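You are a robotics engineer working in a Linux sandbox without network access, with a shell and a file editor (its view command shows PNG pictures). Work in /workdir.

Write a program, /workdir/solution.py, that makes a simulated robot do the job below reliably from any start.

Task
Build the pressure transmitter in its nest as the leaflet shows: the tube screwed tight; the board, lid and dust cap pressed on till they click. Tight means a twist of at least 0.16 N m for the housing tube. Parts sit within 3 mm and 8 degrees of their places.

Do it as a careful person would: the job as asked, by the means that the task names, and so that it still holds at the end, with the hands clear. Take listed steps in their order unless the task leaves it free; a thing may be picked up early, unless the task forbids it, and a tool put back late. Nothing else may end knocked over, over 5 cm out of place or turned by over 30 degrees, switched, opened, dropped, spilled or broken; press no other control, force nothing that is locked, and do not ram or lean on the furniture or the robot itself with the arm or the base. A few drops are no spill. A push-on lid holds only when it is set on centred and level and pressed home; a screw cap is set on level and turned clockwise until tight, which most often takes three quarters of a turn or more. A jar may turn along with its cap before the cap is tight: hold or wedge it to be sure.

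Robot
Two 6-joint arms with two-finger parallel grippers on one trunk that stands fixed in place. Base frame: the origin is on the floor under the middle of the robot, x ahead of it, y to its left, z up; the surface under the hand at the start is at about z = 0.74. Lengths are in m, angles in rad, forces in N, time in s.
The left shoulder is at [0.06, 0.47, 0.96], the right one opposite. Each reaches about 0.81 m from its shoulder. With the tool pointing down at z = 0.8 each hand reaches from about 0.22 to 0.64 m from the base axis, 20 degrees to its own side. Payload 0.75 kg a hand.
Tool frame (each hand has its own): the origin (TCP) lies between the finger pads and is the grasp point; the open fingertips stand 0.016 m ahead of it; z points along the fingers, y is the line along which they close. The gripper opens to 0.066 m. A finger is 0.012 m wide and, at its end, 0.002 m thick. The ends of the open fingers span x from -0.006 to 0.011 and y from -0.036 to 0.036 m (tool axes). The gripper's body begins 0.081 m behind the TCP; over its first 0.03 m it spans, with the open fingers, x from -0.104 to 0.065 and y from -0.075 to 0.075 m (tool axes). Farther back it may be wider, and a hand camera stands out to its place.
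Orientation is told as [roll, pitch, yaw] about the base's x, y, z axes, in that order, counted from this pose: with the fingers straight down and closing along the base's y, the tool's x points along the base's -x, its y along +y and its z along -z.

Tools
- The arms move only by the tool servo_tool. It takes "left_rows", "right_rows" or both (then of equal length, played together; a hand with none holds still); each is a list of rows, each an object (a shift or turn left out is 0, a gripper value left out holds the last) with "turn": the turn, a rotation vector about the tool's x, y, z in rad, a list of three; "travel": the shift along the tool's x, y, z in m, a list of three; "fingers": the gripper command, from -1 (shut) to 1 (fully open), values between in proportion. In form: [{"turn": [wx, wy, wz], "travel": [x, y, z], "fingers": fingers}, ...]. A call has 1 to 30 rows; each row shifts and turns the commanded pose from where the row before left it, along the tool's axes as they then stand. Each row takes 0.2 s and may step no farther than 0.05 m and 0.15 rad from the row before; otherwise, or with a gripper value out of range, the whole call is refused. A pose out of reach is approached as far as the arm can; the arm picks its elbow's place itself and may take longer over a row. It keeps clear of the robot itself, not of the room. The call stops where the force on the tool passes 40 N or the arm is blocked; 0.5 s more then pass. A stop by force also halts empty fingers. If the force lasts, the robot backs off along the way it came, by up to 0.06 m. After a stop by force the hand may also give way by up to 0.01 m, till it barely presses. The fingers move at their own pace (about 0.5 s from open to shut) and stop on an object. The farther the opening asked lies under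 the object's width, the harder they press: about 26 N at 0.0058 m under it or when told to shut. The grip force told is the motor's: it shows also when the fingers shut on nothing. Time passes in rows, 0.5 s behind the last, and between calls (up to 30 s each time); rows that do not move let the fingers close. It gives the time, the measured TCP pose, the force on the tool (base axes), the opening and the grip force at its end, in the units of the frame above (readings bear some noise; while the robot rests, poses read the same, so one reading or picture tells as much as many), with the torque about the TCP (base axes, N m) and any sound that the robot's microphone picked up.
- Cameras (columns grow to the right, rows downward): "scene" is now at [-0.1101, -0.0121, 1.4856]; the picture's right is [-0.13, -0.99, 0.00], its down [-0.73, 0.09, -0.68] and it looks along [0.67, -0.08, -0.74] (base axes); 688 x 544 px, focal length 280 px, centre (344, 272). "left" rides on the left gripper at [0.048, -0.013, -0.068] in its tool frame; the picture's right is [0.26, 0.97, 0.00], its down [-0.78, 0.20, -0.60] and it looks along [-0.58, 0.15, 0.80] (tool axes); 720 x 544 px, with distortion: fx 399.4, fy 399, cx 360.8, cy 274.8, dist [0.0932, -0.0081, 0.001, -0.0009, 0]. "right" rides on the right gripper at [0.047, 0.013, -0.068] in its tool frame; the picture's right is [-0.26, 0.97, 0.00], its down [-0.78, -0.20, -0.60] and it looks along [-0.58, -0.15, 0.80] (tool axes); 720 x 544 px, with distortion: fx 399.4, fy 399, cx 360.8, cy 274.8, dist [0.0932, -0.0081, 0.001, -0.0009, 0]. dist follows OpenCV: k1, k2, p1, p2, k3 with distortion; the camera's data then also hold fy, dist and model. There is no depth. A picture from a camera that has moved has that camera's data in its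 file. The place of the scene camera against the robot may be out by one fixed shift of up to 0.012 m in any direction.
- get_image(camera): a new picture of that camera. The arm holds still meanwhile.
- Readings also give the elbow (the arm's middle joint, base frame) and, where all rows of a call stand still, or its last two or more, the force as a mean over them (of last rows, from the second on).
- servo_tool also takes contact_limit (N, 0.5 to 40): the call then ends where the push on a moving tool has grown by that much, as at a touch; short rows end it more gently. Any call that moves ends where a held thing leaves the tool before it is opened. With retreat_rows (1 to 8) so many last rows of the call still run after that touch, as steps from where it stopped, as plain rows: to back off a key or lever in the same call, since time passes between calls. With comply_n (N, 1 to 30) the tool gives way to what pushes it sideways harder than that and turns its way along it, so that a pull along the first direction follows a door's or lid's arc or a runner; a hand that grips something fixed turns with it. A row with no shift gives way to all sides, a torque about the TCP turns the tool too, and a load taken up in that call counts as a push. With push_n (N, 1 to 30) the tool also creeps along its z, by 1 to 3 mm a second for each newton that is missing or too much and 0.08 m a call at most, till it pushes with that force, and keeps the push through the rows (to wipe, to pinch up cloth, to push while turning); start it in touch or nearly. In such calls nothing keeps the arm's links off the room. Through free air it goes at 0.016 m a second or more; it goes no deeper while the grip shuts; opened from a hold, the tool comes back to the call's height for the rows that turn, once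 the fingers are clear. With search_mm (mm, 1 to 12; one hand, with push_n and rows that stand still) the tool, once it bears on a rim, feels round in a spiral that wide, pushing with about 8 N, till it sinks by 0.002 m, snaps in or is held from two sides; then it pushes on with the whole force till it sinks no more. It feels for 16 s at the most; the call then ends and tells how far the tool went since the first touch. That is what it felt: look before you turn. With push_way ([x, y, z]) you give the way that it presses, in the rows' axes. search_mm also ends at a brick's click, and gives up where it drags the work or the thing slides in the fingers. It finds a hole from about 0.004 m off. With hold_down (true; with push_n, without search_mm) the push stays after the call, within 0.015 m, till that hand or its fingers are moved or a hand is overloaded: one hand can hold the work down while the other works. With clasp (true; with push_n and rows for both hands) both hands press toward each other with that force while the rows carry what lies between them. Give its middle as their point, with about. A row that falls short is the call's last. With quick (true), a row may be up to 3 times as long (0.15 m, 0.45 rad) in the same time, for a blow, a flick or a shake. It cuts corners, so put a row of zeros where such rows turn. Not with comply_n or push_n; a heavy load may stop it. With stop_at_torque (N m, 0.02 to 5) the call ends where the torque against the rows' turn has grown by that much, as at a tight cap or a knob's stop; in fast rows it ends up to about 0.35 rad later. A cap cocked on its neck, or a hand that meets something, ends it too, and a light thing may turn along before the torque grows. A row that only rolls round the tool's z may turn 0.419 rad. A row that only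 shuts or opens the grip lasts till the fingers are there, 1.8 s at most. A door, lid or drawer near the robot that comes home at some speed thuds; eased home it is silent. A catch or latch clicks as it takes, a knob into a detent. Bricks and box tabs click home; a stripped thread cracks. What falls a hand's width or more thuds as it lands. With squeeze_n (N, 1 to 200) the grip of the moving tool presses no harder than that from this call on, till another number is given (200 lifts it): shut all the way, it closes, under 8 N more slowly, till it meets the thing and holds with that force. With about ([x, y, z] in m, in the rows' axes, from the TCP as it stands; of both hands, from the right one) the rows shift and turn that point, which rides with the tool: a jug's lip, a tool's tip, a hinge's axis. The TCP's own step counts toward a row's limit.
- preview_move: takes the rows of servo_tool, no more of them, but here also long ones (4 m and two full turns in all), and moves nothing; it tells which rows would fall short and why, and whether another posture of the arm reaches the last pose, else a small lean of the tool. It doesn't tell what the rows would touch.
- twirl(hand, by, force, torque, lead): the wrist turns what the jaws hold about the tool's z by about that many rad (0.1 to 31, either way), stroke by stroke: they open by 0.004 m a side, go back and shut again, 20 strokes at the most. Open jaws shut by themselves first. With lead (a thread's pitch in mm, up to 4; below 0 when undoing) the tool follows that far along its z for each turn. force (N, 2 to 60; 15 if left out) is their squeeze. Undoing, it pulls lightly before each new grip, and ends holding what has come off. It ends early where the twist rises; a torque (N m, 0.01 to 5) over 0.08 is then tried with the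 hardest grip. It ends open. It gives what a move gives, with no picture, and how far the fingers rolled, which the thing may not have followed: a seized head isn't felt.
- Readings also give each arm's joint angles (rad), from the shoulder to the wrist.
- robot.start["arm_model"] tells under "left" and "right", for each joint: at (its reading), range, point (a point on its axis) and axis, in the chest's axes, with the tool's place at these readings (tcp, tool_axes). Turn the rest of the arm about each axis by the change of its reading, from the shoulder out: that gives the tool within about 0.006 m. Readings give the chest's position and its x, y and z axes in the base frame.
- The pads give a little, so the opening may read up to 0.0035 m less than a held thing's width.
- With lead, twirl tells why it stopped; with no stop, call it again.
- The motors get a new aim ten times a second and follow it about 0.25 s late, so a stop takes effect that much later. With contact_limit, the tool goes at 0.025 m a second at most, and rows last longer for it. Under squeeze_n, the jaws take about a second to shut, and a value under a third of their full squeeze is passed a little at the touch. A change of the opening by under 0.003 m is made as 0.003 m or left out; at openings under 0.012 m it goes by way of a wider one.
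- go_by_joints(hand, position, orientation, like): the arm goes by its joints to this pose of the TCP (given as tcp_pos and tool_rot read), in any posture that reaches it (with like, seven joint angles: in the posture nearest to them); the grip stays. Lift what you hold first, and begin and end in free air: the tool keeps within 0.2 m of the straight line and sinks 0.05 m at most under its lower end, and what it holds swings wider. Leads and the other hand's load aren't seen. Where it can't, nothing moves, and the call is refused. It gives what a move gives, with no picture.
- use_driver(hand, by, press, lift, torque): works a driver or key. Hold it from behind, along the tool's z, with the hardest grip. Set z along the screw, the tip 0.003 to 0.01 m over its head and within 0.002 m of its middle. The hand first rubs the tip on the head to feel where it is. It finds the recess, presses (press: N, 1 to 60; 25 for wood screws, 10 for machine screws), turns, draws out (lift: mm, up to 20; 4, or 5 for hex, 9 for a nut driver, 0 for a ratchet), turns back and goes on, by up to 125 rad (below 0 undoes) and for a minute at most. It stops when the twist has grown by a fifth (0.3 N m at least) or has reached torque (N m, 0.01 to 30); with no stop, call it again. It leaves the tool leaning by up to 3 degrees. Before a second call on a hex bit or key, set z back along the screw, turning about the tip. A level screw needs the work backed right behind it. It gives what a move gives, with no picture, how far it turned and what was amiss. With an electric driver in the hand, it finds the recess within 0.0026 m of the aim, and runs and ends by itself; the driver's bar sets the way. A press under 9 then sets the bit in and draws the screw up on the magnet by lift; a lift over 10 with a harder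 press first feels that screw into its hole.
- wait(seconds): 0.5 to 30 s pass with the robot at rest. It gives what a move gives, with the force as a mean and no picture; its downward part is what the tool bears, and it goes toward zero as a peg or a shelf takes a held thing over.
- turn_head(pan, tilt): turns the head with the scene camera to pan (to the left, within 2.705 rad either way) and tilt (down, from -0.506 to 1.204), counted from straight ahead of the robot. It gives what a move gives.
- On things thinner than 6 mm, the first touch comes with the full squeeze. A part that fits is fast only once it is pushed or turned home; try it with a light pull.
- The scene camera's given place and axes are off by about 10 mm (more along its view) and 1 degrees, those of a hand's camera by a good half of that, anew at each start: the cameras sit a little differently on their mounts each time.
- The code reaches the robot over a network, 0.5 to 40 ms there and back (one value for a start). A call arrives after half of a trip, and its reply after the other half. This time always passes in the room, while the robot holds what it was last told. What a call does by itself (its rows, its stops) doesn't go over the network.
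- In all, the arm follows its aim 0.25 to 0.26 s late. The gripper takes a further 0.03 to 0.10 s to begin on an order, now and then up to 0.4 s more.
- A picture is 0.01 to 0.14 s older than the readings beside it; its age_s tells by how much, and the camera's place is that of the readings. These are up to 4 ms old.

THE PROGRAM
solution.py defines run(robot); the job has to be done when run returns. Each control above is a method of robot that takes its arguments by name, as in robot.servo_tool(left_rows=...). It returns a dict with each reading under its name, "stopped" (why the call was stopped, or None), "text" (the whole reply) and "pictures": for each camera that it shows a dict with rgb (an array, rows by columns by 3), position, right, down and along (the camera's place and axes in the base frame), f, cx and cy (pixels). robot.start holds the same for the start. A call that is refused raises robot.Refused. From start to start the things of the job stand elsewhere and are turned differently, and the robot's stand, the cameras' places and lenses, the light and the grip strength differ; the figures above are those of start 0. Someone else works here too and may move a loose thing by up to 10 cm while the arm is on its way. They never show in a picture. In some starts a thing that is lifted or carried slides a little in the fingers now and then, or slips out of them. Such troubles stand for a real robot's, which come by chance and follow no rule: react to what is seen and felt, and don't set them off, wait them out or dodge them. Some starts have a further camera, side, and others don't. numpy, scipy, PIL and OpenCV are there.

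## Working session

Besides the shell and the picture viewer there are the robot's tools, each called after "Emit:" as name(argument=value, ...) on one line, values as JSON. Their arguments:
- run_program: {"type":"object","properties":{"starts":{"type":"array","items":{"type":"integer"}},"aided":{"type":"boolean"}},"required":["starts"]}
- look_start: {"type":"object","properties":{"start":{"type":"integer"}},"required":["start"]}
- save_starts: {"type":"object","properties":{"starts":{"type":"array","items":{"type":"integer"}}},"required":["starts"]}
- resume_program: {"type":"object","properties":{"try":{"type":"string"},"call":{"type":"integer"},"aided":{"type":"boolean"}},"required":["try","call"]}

Start 0 reads:
clock: 0.0
left_tcp_pos: [0.3428, 0.2396, 1.0792]
left_tool_rot: [0.01, 0.012, -0.002]
left_wrist_force: [-0.5, 0.5, 0.4]
left_torque: [-0.05, 0.05, -0.02]
left_opening: 0.066
left_gripper_force: 0.1
left_joint angles: [0.684, 0.03, 0.0, 1.471, 0.0, 1.656, 0.681]
left_elbow: [0.1131, 0.4271, 1.258]
right_tcp_pos: [0.3324, -0.1177, 1.0377]
right_tool_rot: [-0.012, 0.011, 0.002]
right_wrist_force: [-0.6, -0.4, -0.8]
right_torque: [0.0, 0.0, 0.02]
right_opening: 0.066
right_gripper_force: 0.1
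right_joint angles: [0.913, 0.312, 0.0, 1.223, 0.002, 1.623, 0.909]
right_elbow: [0.1511, -0.352, 1.227]
chest position: [-0.0001, 0.0, 0.96]
chest axes: [[1.0, -0.0004, 0.0], [0.0004, 1.0, 0.0], [0.0, 0.0, 1.0]]
head pan, tilt: [-0.126, 0.827]
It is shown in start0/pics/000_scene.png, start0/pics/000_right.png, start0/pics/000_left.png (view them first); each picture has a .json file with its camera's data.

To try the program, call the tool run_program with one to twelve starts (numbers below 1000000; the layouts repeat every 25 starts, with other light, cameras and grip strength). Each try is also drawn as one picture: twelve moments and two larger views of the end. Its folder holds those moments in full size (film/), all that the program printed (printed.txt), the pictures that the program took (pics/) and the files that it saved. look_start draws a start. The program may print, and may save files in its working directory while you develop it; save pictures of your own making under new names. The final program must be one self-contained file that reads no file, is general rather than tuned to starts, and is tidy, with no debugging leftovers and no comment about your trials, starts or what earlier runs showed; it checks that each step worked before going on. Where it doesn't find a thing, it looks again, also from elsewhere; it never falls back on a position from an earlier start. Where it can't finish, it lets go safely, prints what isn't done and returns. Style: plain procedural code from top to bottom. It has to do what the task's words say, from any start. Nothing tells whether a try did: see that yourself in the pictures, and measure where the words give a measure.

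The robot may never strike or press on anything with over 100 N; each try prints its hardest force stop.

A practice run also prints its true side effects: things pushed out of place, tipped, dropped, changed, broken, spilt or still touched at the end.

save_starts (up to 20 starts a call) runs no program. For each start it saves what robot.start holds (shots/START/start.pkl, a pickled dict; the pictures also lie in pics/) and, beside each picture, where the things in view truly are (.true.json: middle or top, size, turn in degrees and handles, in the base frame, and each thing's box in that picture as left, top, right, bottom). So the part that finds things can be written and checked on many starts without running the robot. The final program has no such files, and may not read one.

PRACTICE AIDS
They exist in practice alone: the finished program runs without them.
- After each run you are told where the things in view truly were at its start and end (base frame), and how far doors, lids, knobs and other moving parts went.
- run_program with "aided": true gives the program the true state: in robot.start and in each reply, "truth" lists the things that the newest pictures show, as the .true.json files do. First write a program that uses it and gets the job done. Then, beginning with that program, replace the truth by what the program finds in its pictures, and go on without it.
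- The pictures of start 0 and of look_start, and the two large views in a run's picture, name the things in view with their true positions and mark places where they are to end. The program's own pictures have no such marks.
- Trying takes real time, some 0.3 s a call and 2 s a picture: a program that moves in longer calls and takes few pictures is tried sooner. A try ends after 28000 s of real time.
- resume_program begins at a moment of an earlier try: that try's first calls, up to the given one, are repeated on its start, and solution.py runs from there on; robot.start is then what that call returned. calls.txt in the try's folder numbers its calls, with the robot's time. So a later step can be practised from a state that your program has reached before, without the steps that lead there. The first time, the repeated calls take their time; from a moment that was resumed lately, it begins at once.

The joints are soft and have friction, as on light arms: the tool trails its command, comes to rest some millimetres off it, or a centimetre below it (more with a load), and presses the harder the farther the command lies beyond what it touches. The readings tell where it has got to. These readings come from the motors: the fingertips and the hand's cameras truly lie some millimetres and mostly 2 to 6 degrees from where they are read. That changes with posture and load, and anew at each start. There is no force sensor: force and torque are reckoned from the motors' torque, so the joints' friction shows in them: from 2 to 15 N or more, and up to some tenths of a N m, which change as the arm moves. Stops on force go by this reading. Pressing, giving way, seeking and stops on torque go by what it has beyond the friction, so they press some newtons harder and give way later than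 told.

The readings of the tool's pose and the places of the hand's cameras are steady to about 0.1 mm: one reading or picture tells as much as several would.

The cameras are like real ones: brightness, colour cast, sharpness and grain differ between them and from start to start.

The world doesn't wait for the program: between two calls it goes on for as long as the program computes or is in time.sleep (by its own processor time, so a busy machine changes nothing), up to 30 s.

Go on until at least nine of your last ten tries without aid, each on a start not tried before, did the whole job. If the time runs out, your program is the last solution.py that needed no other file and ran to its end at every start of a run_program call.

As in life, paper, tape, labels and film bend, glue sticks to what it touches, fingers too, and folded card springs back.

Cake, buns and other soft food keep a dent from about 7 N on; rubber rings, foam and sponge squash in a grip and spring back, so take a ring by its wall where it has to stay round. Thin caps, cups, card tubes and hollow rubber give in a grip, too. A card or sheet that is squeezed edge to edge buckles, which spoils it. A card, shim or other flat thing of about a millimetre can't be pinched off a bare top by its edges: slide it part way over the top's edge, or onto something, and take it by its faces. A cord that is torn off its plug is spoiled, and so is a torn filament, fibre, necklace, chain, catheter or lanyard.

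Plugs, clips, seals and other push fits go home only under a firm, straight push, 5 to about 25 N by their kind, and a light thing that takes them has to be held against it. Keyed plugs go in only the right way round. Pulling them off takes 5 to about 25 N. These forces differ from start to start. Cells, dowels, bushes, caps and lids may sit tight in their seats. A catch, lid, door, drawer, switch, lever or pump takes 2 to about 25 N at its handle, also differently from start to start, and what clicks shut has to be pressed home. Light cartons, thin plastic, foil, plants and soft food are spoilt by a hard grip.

```bash
cd /workdir; ls -laR . | head -50; cat start0/pics/*.json; nproc; python3 -c "import cv2,scipy,numpy,sys;print(cv2.__version__,scipy.__version__,numpy.__version__,sys.version)"
```

```text
.:
total 16
drwxr-xr-x  4 agent agent 4096 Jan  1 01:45 .
drwxr-xr-x 22 root  root  4096 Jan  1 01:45 ..
drwxr-xr-x  2 agent agent 4096 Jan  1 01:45 pics
drwxr-xr-x  3 agent agent 4096 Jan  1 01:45 start0

./pics:
total 8
drwxr-xr-x 2 agent agent 4096 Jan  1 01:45 .
drwxr-xr-x 4 agent agent 4096 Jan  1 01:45 ..

./start0:
total 12
drwxr-xr-x 3 agent agent 4096 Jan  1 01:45 .
drwxr-xr-x 4 agent agent 4096 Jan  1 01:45 ..
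drwxr-xr-x 2 agent agent 4096 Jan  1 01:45 pics

./start0/pics:
total 1512
drwxr-xr-x 2 agent agent   4096 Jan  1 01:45 .
drwxr-xr-x 3 agent agent   4096 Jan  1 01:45 ..
-rw-r--r-- 1 agent agent    276 Jan  1  1970 000_left.json
-rw-r--r-- 1 agent agent 493989 Jan  1  1970 000_left.png
-rw-r--r-- 1 agent agent    278 Jan  1  1970 000_right.json
-rw-r--r-- 1 agent agent 515413 Jan  1  1970 000_right.png
-rw-r--r-- 1 agent agent    200 Jan  1  1970 000_scene.json
-rw-r--r-- 1 agent agent 514744 Jan  1  1970 000_scene.png
{"position": [0.2959, 0.2261, 1.1472], "right": [-0.2537, 0.9672, 0.0147], "down": [0.7836, 0.1966, 0.5894], "along": [0.5672, 0.1611, -0.8077], "f": 399.4, "cx": 360.8, "cy": 274.8, "fy": 399.0, "dist": [0.0932, -0.0081, 0.001, -0.0009, 0], "model": "radial", "age_s": 0.109}{"position": [0.2864, -0.1044, 1.1043], "right": [0.2532, 0.9673, -0.014], "down": [0.7826, -0.1964, 0.5907], "along": [0.5687, -0.1605, -0.8068], "f": 399.4, "cx": 360.8, "cy": 274.8, "fy": 399.0, "dist": [0.0932, -0.0081, 0.001, -0.0009, 0], "model": "radial", "age_s": 0.106}{"position": [-0.1101, -0.0121, 1.4856], "right": [-0.1254, -0.9921, 0.0], "down": [-0.7308, 0.0924, -0.6763], "along": [0.671, -0.0848, -0.7366], "f": 280.1, "cx": 344.0, "cy": 272.0, "age_s": 0.119}2
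4.12.0 1.16.1 2.3.5 3.13.15 (main, Aug  5 2026, 12:25:43) [GCC 15.3.0]
```

View /workdir/start0/pics/000_scene.png

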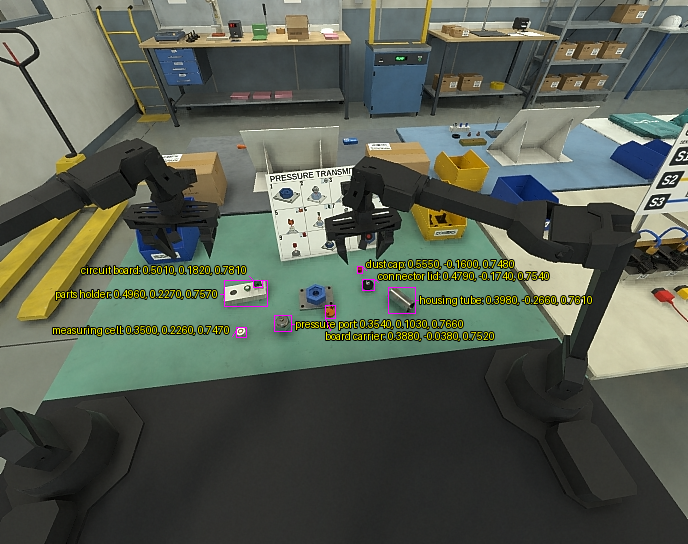

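View /workdir/start0/pics/000_right.png

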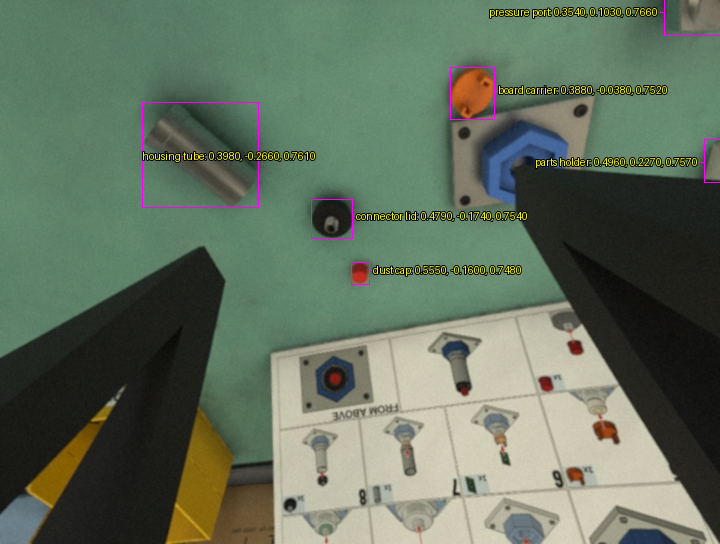

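View /workdir/start0/pics/000_left.png

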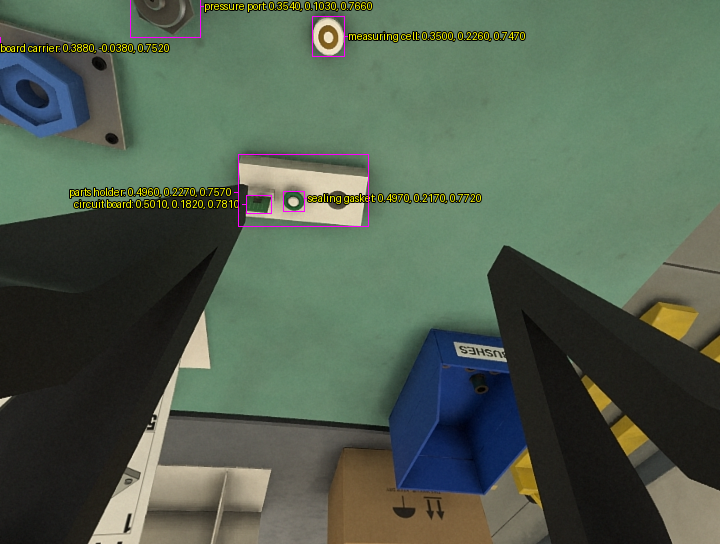

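Emit:
save_starts(starts=[0,1,2,3,4,5,6,7,8,9,10,11,12,13,14,15,16,17,18,19])

```text
shots/0: start.pkl, pics/000_scene.true.json, pics/000_right.true.json, pics/000_left.true.json
shots/1: start.pkl, pics/000_scene.true.json, pics/000_right.true.json, pics/000_left.true.json
shots/2: start.pkl, pics/000_scene.true.json, pics/000_right.true.json, pics/000_left.true.json
shots/3: start.pkl, pics/000_scene.true.json, pics/000_right.true.json, pics/000_left.true.json
shots/4: start.pkl, pics/000_scene.true.json, pics/000_right.true.json, pics/000_left.true.json
shots/5: start.pkl, pics/000_scene.true.json, pics/000_right.true.json, pics/000_left.true.json
shots/6: start.pkl, pics/000_scene.true.json, pics/000_right.true.json, pics/000_left.true.json
shots/7: start.pkl, pics/000_scene.true.json, pics/000_right.true.json, pics/000_left.true.json
shots/8: start.pkl, pics/000_scene.true.json, pics/000_right.true.json, pics/000_left.true.json
shots/9: start.pkl, pics/000_scene.true.json, pics/000_right.true.json, pics/000_left.true.json
shots/10: start.pkl, pics/000_scene.true.json, pics/000_right.true.json, pics/000_left.true.json
shots/11: start.pkl, pics/000_scene.true.json, pics/000_right.true.json, pics/000_left.true.json
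shots/12: start.pkl, pics/000_scene.true.json, pics/000_right.true.json, pics/000_left.true.json
shots/13: start.pkl, pics/000_scene.true.json, pics/000_right.true.json, pics/000_left.true.json
shots/14: start.pkl, pics/000_scene.true.json, pics/000_right.true.json, pics/000_left.true.json
shots/15: start.pkl, pics/000_scene.true.json, pics/000_right.true.json, pics/000_left.true.json
shots/16: start.pkl, pics/000_scene.true.json, pics/000_right.true.json, pics/000_left.true.json
shots/17: start.pkl, pics/000_scene.true.json, pics/000_right.true.json, pics/000_left.true.json
shots/18: start.pkl, pics/000_scene.true.json, pics/000_right.true.json, pics/000_left.true.json
shots/19: start.pkl, pics/000_scene.true.json, pics/000_right.true.json, pics/000_left.true.json
```

Emit:
look_start(start=1)

```text
clock: 0.0
left_tcp_pos: [0.3651, 0.2021, 1.0137]
left_tool_rot: [0.01, 0.011, -0.002]
left_wrist_force: [0.4, 0.0, 0.1]
left_torque: [0.02, 0.06, -0.03]
left_opening: 0.0659
left_gripper_force: 0.0
left_joint angles: [0.721, 0.175, 0.0, 1.503, 0.0, 1.48, 0.717]
left_elbow: [0.143, 0.397, 1.245]
right_tcp_pos: [0.2771, -0.0794, 1.0722]
right_tool_rot: [-0.014, 0.009, 0.004]
right_wrist_force: [-0.9, 0.5, 0.2]
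right_torque: [0.02, -0.03, -0.03]
right_opening: 0.0659
right_gripper_force: 0.0
right_joint angles: [1.063, 0.332, 0.0, 1.079, 0.002, 1.747, 1.059]
right_elbow: [0.1352, -0.335, 1.224]
chest position: [-0.0, -0.0001, 0.9602]
chest axes: [[1.0, 0.0, 0.0], [0.0, 1.0, 0.0], [0.0, 0.0, 1.0]]
head pan, tilt: [0.0, 0.859]
pictures: runs/002_start1/pics/000_scene.png, runs/002_start1/pics/000_right.png, runs/002_start1/pics/000_left.png
```

Emit:
save_starts(starts=[20,21,22,23,24])

```text
shots/20: start.pkl, pics/000_scene.true.json, pics/000_right.true.json, pics/000_left.true.json
shots/21: start.pkl, pics/000_scene.true.json, pics/000_right.true.json, pics/000_left.true.json
shots/22: start.pkl, pics/000_scene.true.json, pics/000_right.true.json, pics/000_left.true.json
shots/23: start.pkl, pics/000_scene.true.json, pics/000_right.true.json, pics/000_left.true.json
shots/24: start.pkl, pics/000_scene.true.json, pics/000_right.true.json, pics/000_left.true.json
```

```bash
cd /workdir; cat shots/0/pics/000_scene.true.json; echo; python3 -c "
import pickle
d=pickle.load(open('shots/0/start.pkl','rb'))
for k,v in d.items():
    if k=='pictures':
        for c,p in v.items(): print(c,{a:(b if a!='rgb' else b.shape) for a,b in p.items()})
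    else: print(k,repr(v))
"; ls shots/*/pics | head -30
```

```text
{"time_s": 0.0, "things": [{"name": "pressure port", "centre": [0.354, 0.103, 0.766], "size": [0.041, 0.047, 0.052], "yaw": 108.0, "tilt": 0, "foot_top_z": [0.74, 0.792], "box": [274, 315, 291, 331]}, {"name": "sealing gasket", "centre": [0.497, 0.217, 0.772], "size": [0.022, 0.022, 0.005], "yaw": -84.0, "tilt": 0, "foot_top_z": [0.77, 0.775]}, {"name": "measuring cell", "centre": [0.35, 0.226, 0.747], "size": [0.026, 0.026, 0.014], "yaw": -161.0, "tilt": 0, "foot_top_z": [0.74, 0.754], "box": [236, 327, 246, 337]}, {"name": "board carrier", "centre": [0.388, -0.038, 0.752], "size": [0.033, 0.033, 0.025], "yaw": 143.0, "tilt": 0, "foot_top_z": [0.74, 0.765], "box": [325, 305, 335, 318]}, {"name": "circuit board", "centre": [0.501, 0.182, 0.781], "size": [0.024, 0.002, 0.038], "yaw": -84.0, "tilt": 0, "foot_top_z": [0.762, 0.8], "box": [253, 280, 262, 287]}, {"name": "housing tube", "centre": [0.398, -0.266, 0.761], "size": [0.042, 0.042, 0.08], "yaw": 33.0, "tilt": 91, "foot_top_z": [0.739, 0.782], "box": [388, 287, 415, 313]}, {"name": "connector lid", "centre": [0.479, -0.174, 0.754], "size": [0.04, 0.04, 0.029], "yaw": -147.0, "tilt": 0, "foot_top_z": [0.74, 0.769], "box": [362, 279, 374, 290]}, {"name": "dust cap", "centre": [0.555, -0.16, 0.748], "size": [0.018, 0.018, 0.016], "yaw": -34.0, "tilt": 0, "foot_top_z": [0.74, 0.756], "box": [357, 266, 362, 273]}, {"name": "parts holder", "centre": [0.496, 0.227, 0.757], "size": [0.13, 0.06, 0.035], "yaw": -84.0, "tilt": 0, "foot_top_z": [0.74, 0.775], "box": [224, 280, 267, 306]}]}
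stopped None
text 'clock: 0.0\nleft_tcp_pos: [0.3428, 0.2396, 1.0792]\nleft_tool_rot: [0.01, 0.012, -0.002]\nleft_wrist_force: [-0.5, 0.5, 0.4]\nleft_torque: [-0.05, 0.05, -0.02]\nleft_opening: 0.066\nleft_gripper_force: 0.1\nleft_joint angles: [0.684, 0.03, 0.0, 1.471, 0.0, 1.656, 0.681]\nleft_elbow: [0.1131, 0.4271, 1.258]\nright_tcp_pos: [0.3324, -0.1177, 1.0377]\nright_tool_rot: [-0.012, 0.011, 0.002]\nright_wrist_force: [-0.6, -0.4, -0.8]\nright_torque: [0.0, 0.0, 0.02]\nright_opening: 0.066\nright_gripper_force: 0.1\nright_joint angles: [0.913, 0.312, 0.0, 1.223, 0.002, 1.623, 0.909]\nright_elbow: [0.1511, -0.352, 1.227]\nchest position: [-0.0001, 0.0, 0.96]\nchest axes: [[1.0, -0.0004, 0.0], [0.0004, 1.0, 0.0], [0.0, 0.0, 1.0]]\nhead pan, tilt: [-0.126, 0.827]'
clock 0.0
left_tcp_pos [0.3428, 0.2396, 1.0792]
left_tool_rot [0.01, 0.012, -0.002]
left_wrist_force [-0.5, 0.5, 0.4]
left_torque [-0.05, 0.05, -0.02]
left_opening 0.066
left_gripper_force 0.1
left_joint angles [0.684, 0.03, 0.0, 1.471, 0.0, 1.656, 0.681]
left_elbow [0.1131, 0.4271, 1.258]
right_tcp_pos [0.3324, -0.1177, 1.0377]
right_tool_rot [-0.012, 0.011, 0.002]
right_wrist_force [-0.6, -0.4, -0.8]
right_torque [0.0, 0.0, 0.02]
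right_opening 0.066
right_gripper_force 0.1
right_joint angles [0.913, 0.312, 0.0, 1.223, 0.002, 1.623, 0.909]
right_elbow [0.1511, -0.352, 1.227]
chest position [-0.0001, 0.0, 0.96]
chest axes [[1.0, -0.0004, 0.0], [0.0004, 1.0, 0.0], [0.0, 0.0, 1.0]]
head pan, tilt [-0.126, 0.827]
scene {'position': array([-0.1101, -0.0121,  1.4856]), 'right': array([-0.1254, -0.9921,  0.    ]), 'down': array([-0.7308,  0.0924, -0.6763]), 'along': array([ 0.671 , -0.0848, -0.7366]), 'f': 280.1, 'cx': 344.0, 'cy': 272.0, 'age_s': 0.119, 'rgb': (544, 688, 3)}
right {'position': array([ 0.2864, -0.1044,  1.1043]), 'right': array([ 0.2532,  0.9673, -0.014 ]), 'down': array([ 0.7826, -0.1964,  0.5907]), 'along': array([ 0.5687, -0.1605, -0.8068]), 'f': 399.4, 'cx': 360.8, 'cy': 274.8, 'fy': 399.0, 'dist': array([ 0.0932, -0.0081,  0.001 , -0.0009,  0.    ]), 'model': 'radial', 'age_s': 0.106, 'rgb': (544, 720, 3)}
left {'position': array([0.2959, 0.2261, 1.1472]), 'right': array([-0.2537,  0.9672,  0.0147]), 'down': array([0.7836, 0.1966, 0.5894]), 'along': array([ 0.5672,  0.1611, -0.8077]), 'f': 399.4, 'cx': 360.8, 'cy': 274.8, 'fy': 399.0, 'dist': array([ 0.0932, -0.0081,  0.001 , -0.0009,  0.    ]), 'model': 'radial', 'age_s': 0.109, 'rgb': (544, 720, 3)}
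arm_model {'left': {'at': [0.68399, 0.03002, 0.0, 1.47184, -0.00035, 1.65632, 0.68085], 'range': [[-3.05433, 3.05433], [-1.81514, 1.22173], [0.0, 0.0], [0.03491, 3.10669], [-3.05433, 3.05433], [-1.8326, 2.19911], [-3.05433, 3.05433]], 'point': [[0.06, 0.47, -0.048], [0.06, 0.47, 0.0], [0.06, 0.47, 0.0], [0.1131, 0.4267, 0.2981], [0.2678, 0.3006, 0.3119], [0.3451, 0.2376, 0.3188], [0.3438, 0.2387, 0.214]], 'axis': [[0.0, 0.0, -1.0], [0.6319, 0.7751, 0.0], [0.0, 0.0, 0.0], [0.6319, 0.7751, 0.0], [-0.7732, 0.6304, -0.069], [0.6318, 0.7751, 0.0003], [0.0126, -0.0107, 0.9999]], 'slides': [False, False, False, False, False, False, False], 'tcp': [0.3426, 0.2397, 0.1191], 'tool_axes': [[-0.9999, 0.0022, 0.0118], [0.0023, 0.9999, 0.0107], [-0.0118, 0.0107, -0.9999]]}, 'right': {'at': [0.91228, 0.31259, 0.0, 1.22295, 0.00105, 1.62298, 0.90879], 'range': [[-3.05433, 3.05433], [-1.81514, 1.22173], [0.0, 0.0], [0.03491, 3.10669], [-3.05433, 3.05433], [-1.8326, 2.19911], [-3.05433, 3.05433]], 'point': [[0.06, -0.47, -0.0481], [0.06, -0.47, 0.0], [0.06, -0.47, 0.0], [0.1511, -0.3522, 0.2671], [0.2735, -0.1941, 0.2742], [0.3346, -0.1151, 0.2777], [0.3335, -0.1164, 0.173]], 'axis': [[0.0, 0.0, 1.0], [-0.7909, 0.612, 0.0], [0.0, 0.0, 0.0], [-0.7909, 0.612, 0.0], [0.6116, 0.7904, 0.0353], [-0.7909, 0.612, 0.001], [-0.0111, -0.0127, -0.9999]], 'slides': [False, False, False, False, False, False, False], 'tcp': [0.3325, -0.1176, 0.078], 'tool_axes': [[-0.9999, -0.0027, 0.0103], [-0.0028, 0.9999, -0.0127], [-0.0103, -0.0127, -0.9999]]}}
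shots/0/pics:
000_left.json
000_left.png
000_left.true.json
000_right.json
000_right.png
000_right.true.json
000_scene.json
000_scene.png
000_scene.true.json

shots/1/pics:
000_left.json
000_left.png
000_left.true.json
000_right.json
000_right.png
000_right.true.json
000_scene.json
000_scene.png
000_scene.true.json

shots/10/pics:
000_left.json
000_left.png
000_left.true.json
000_right.json
000_right.png
000_right.true.json
000_scene.json
```

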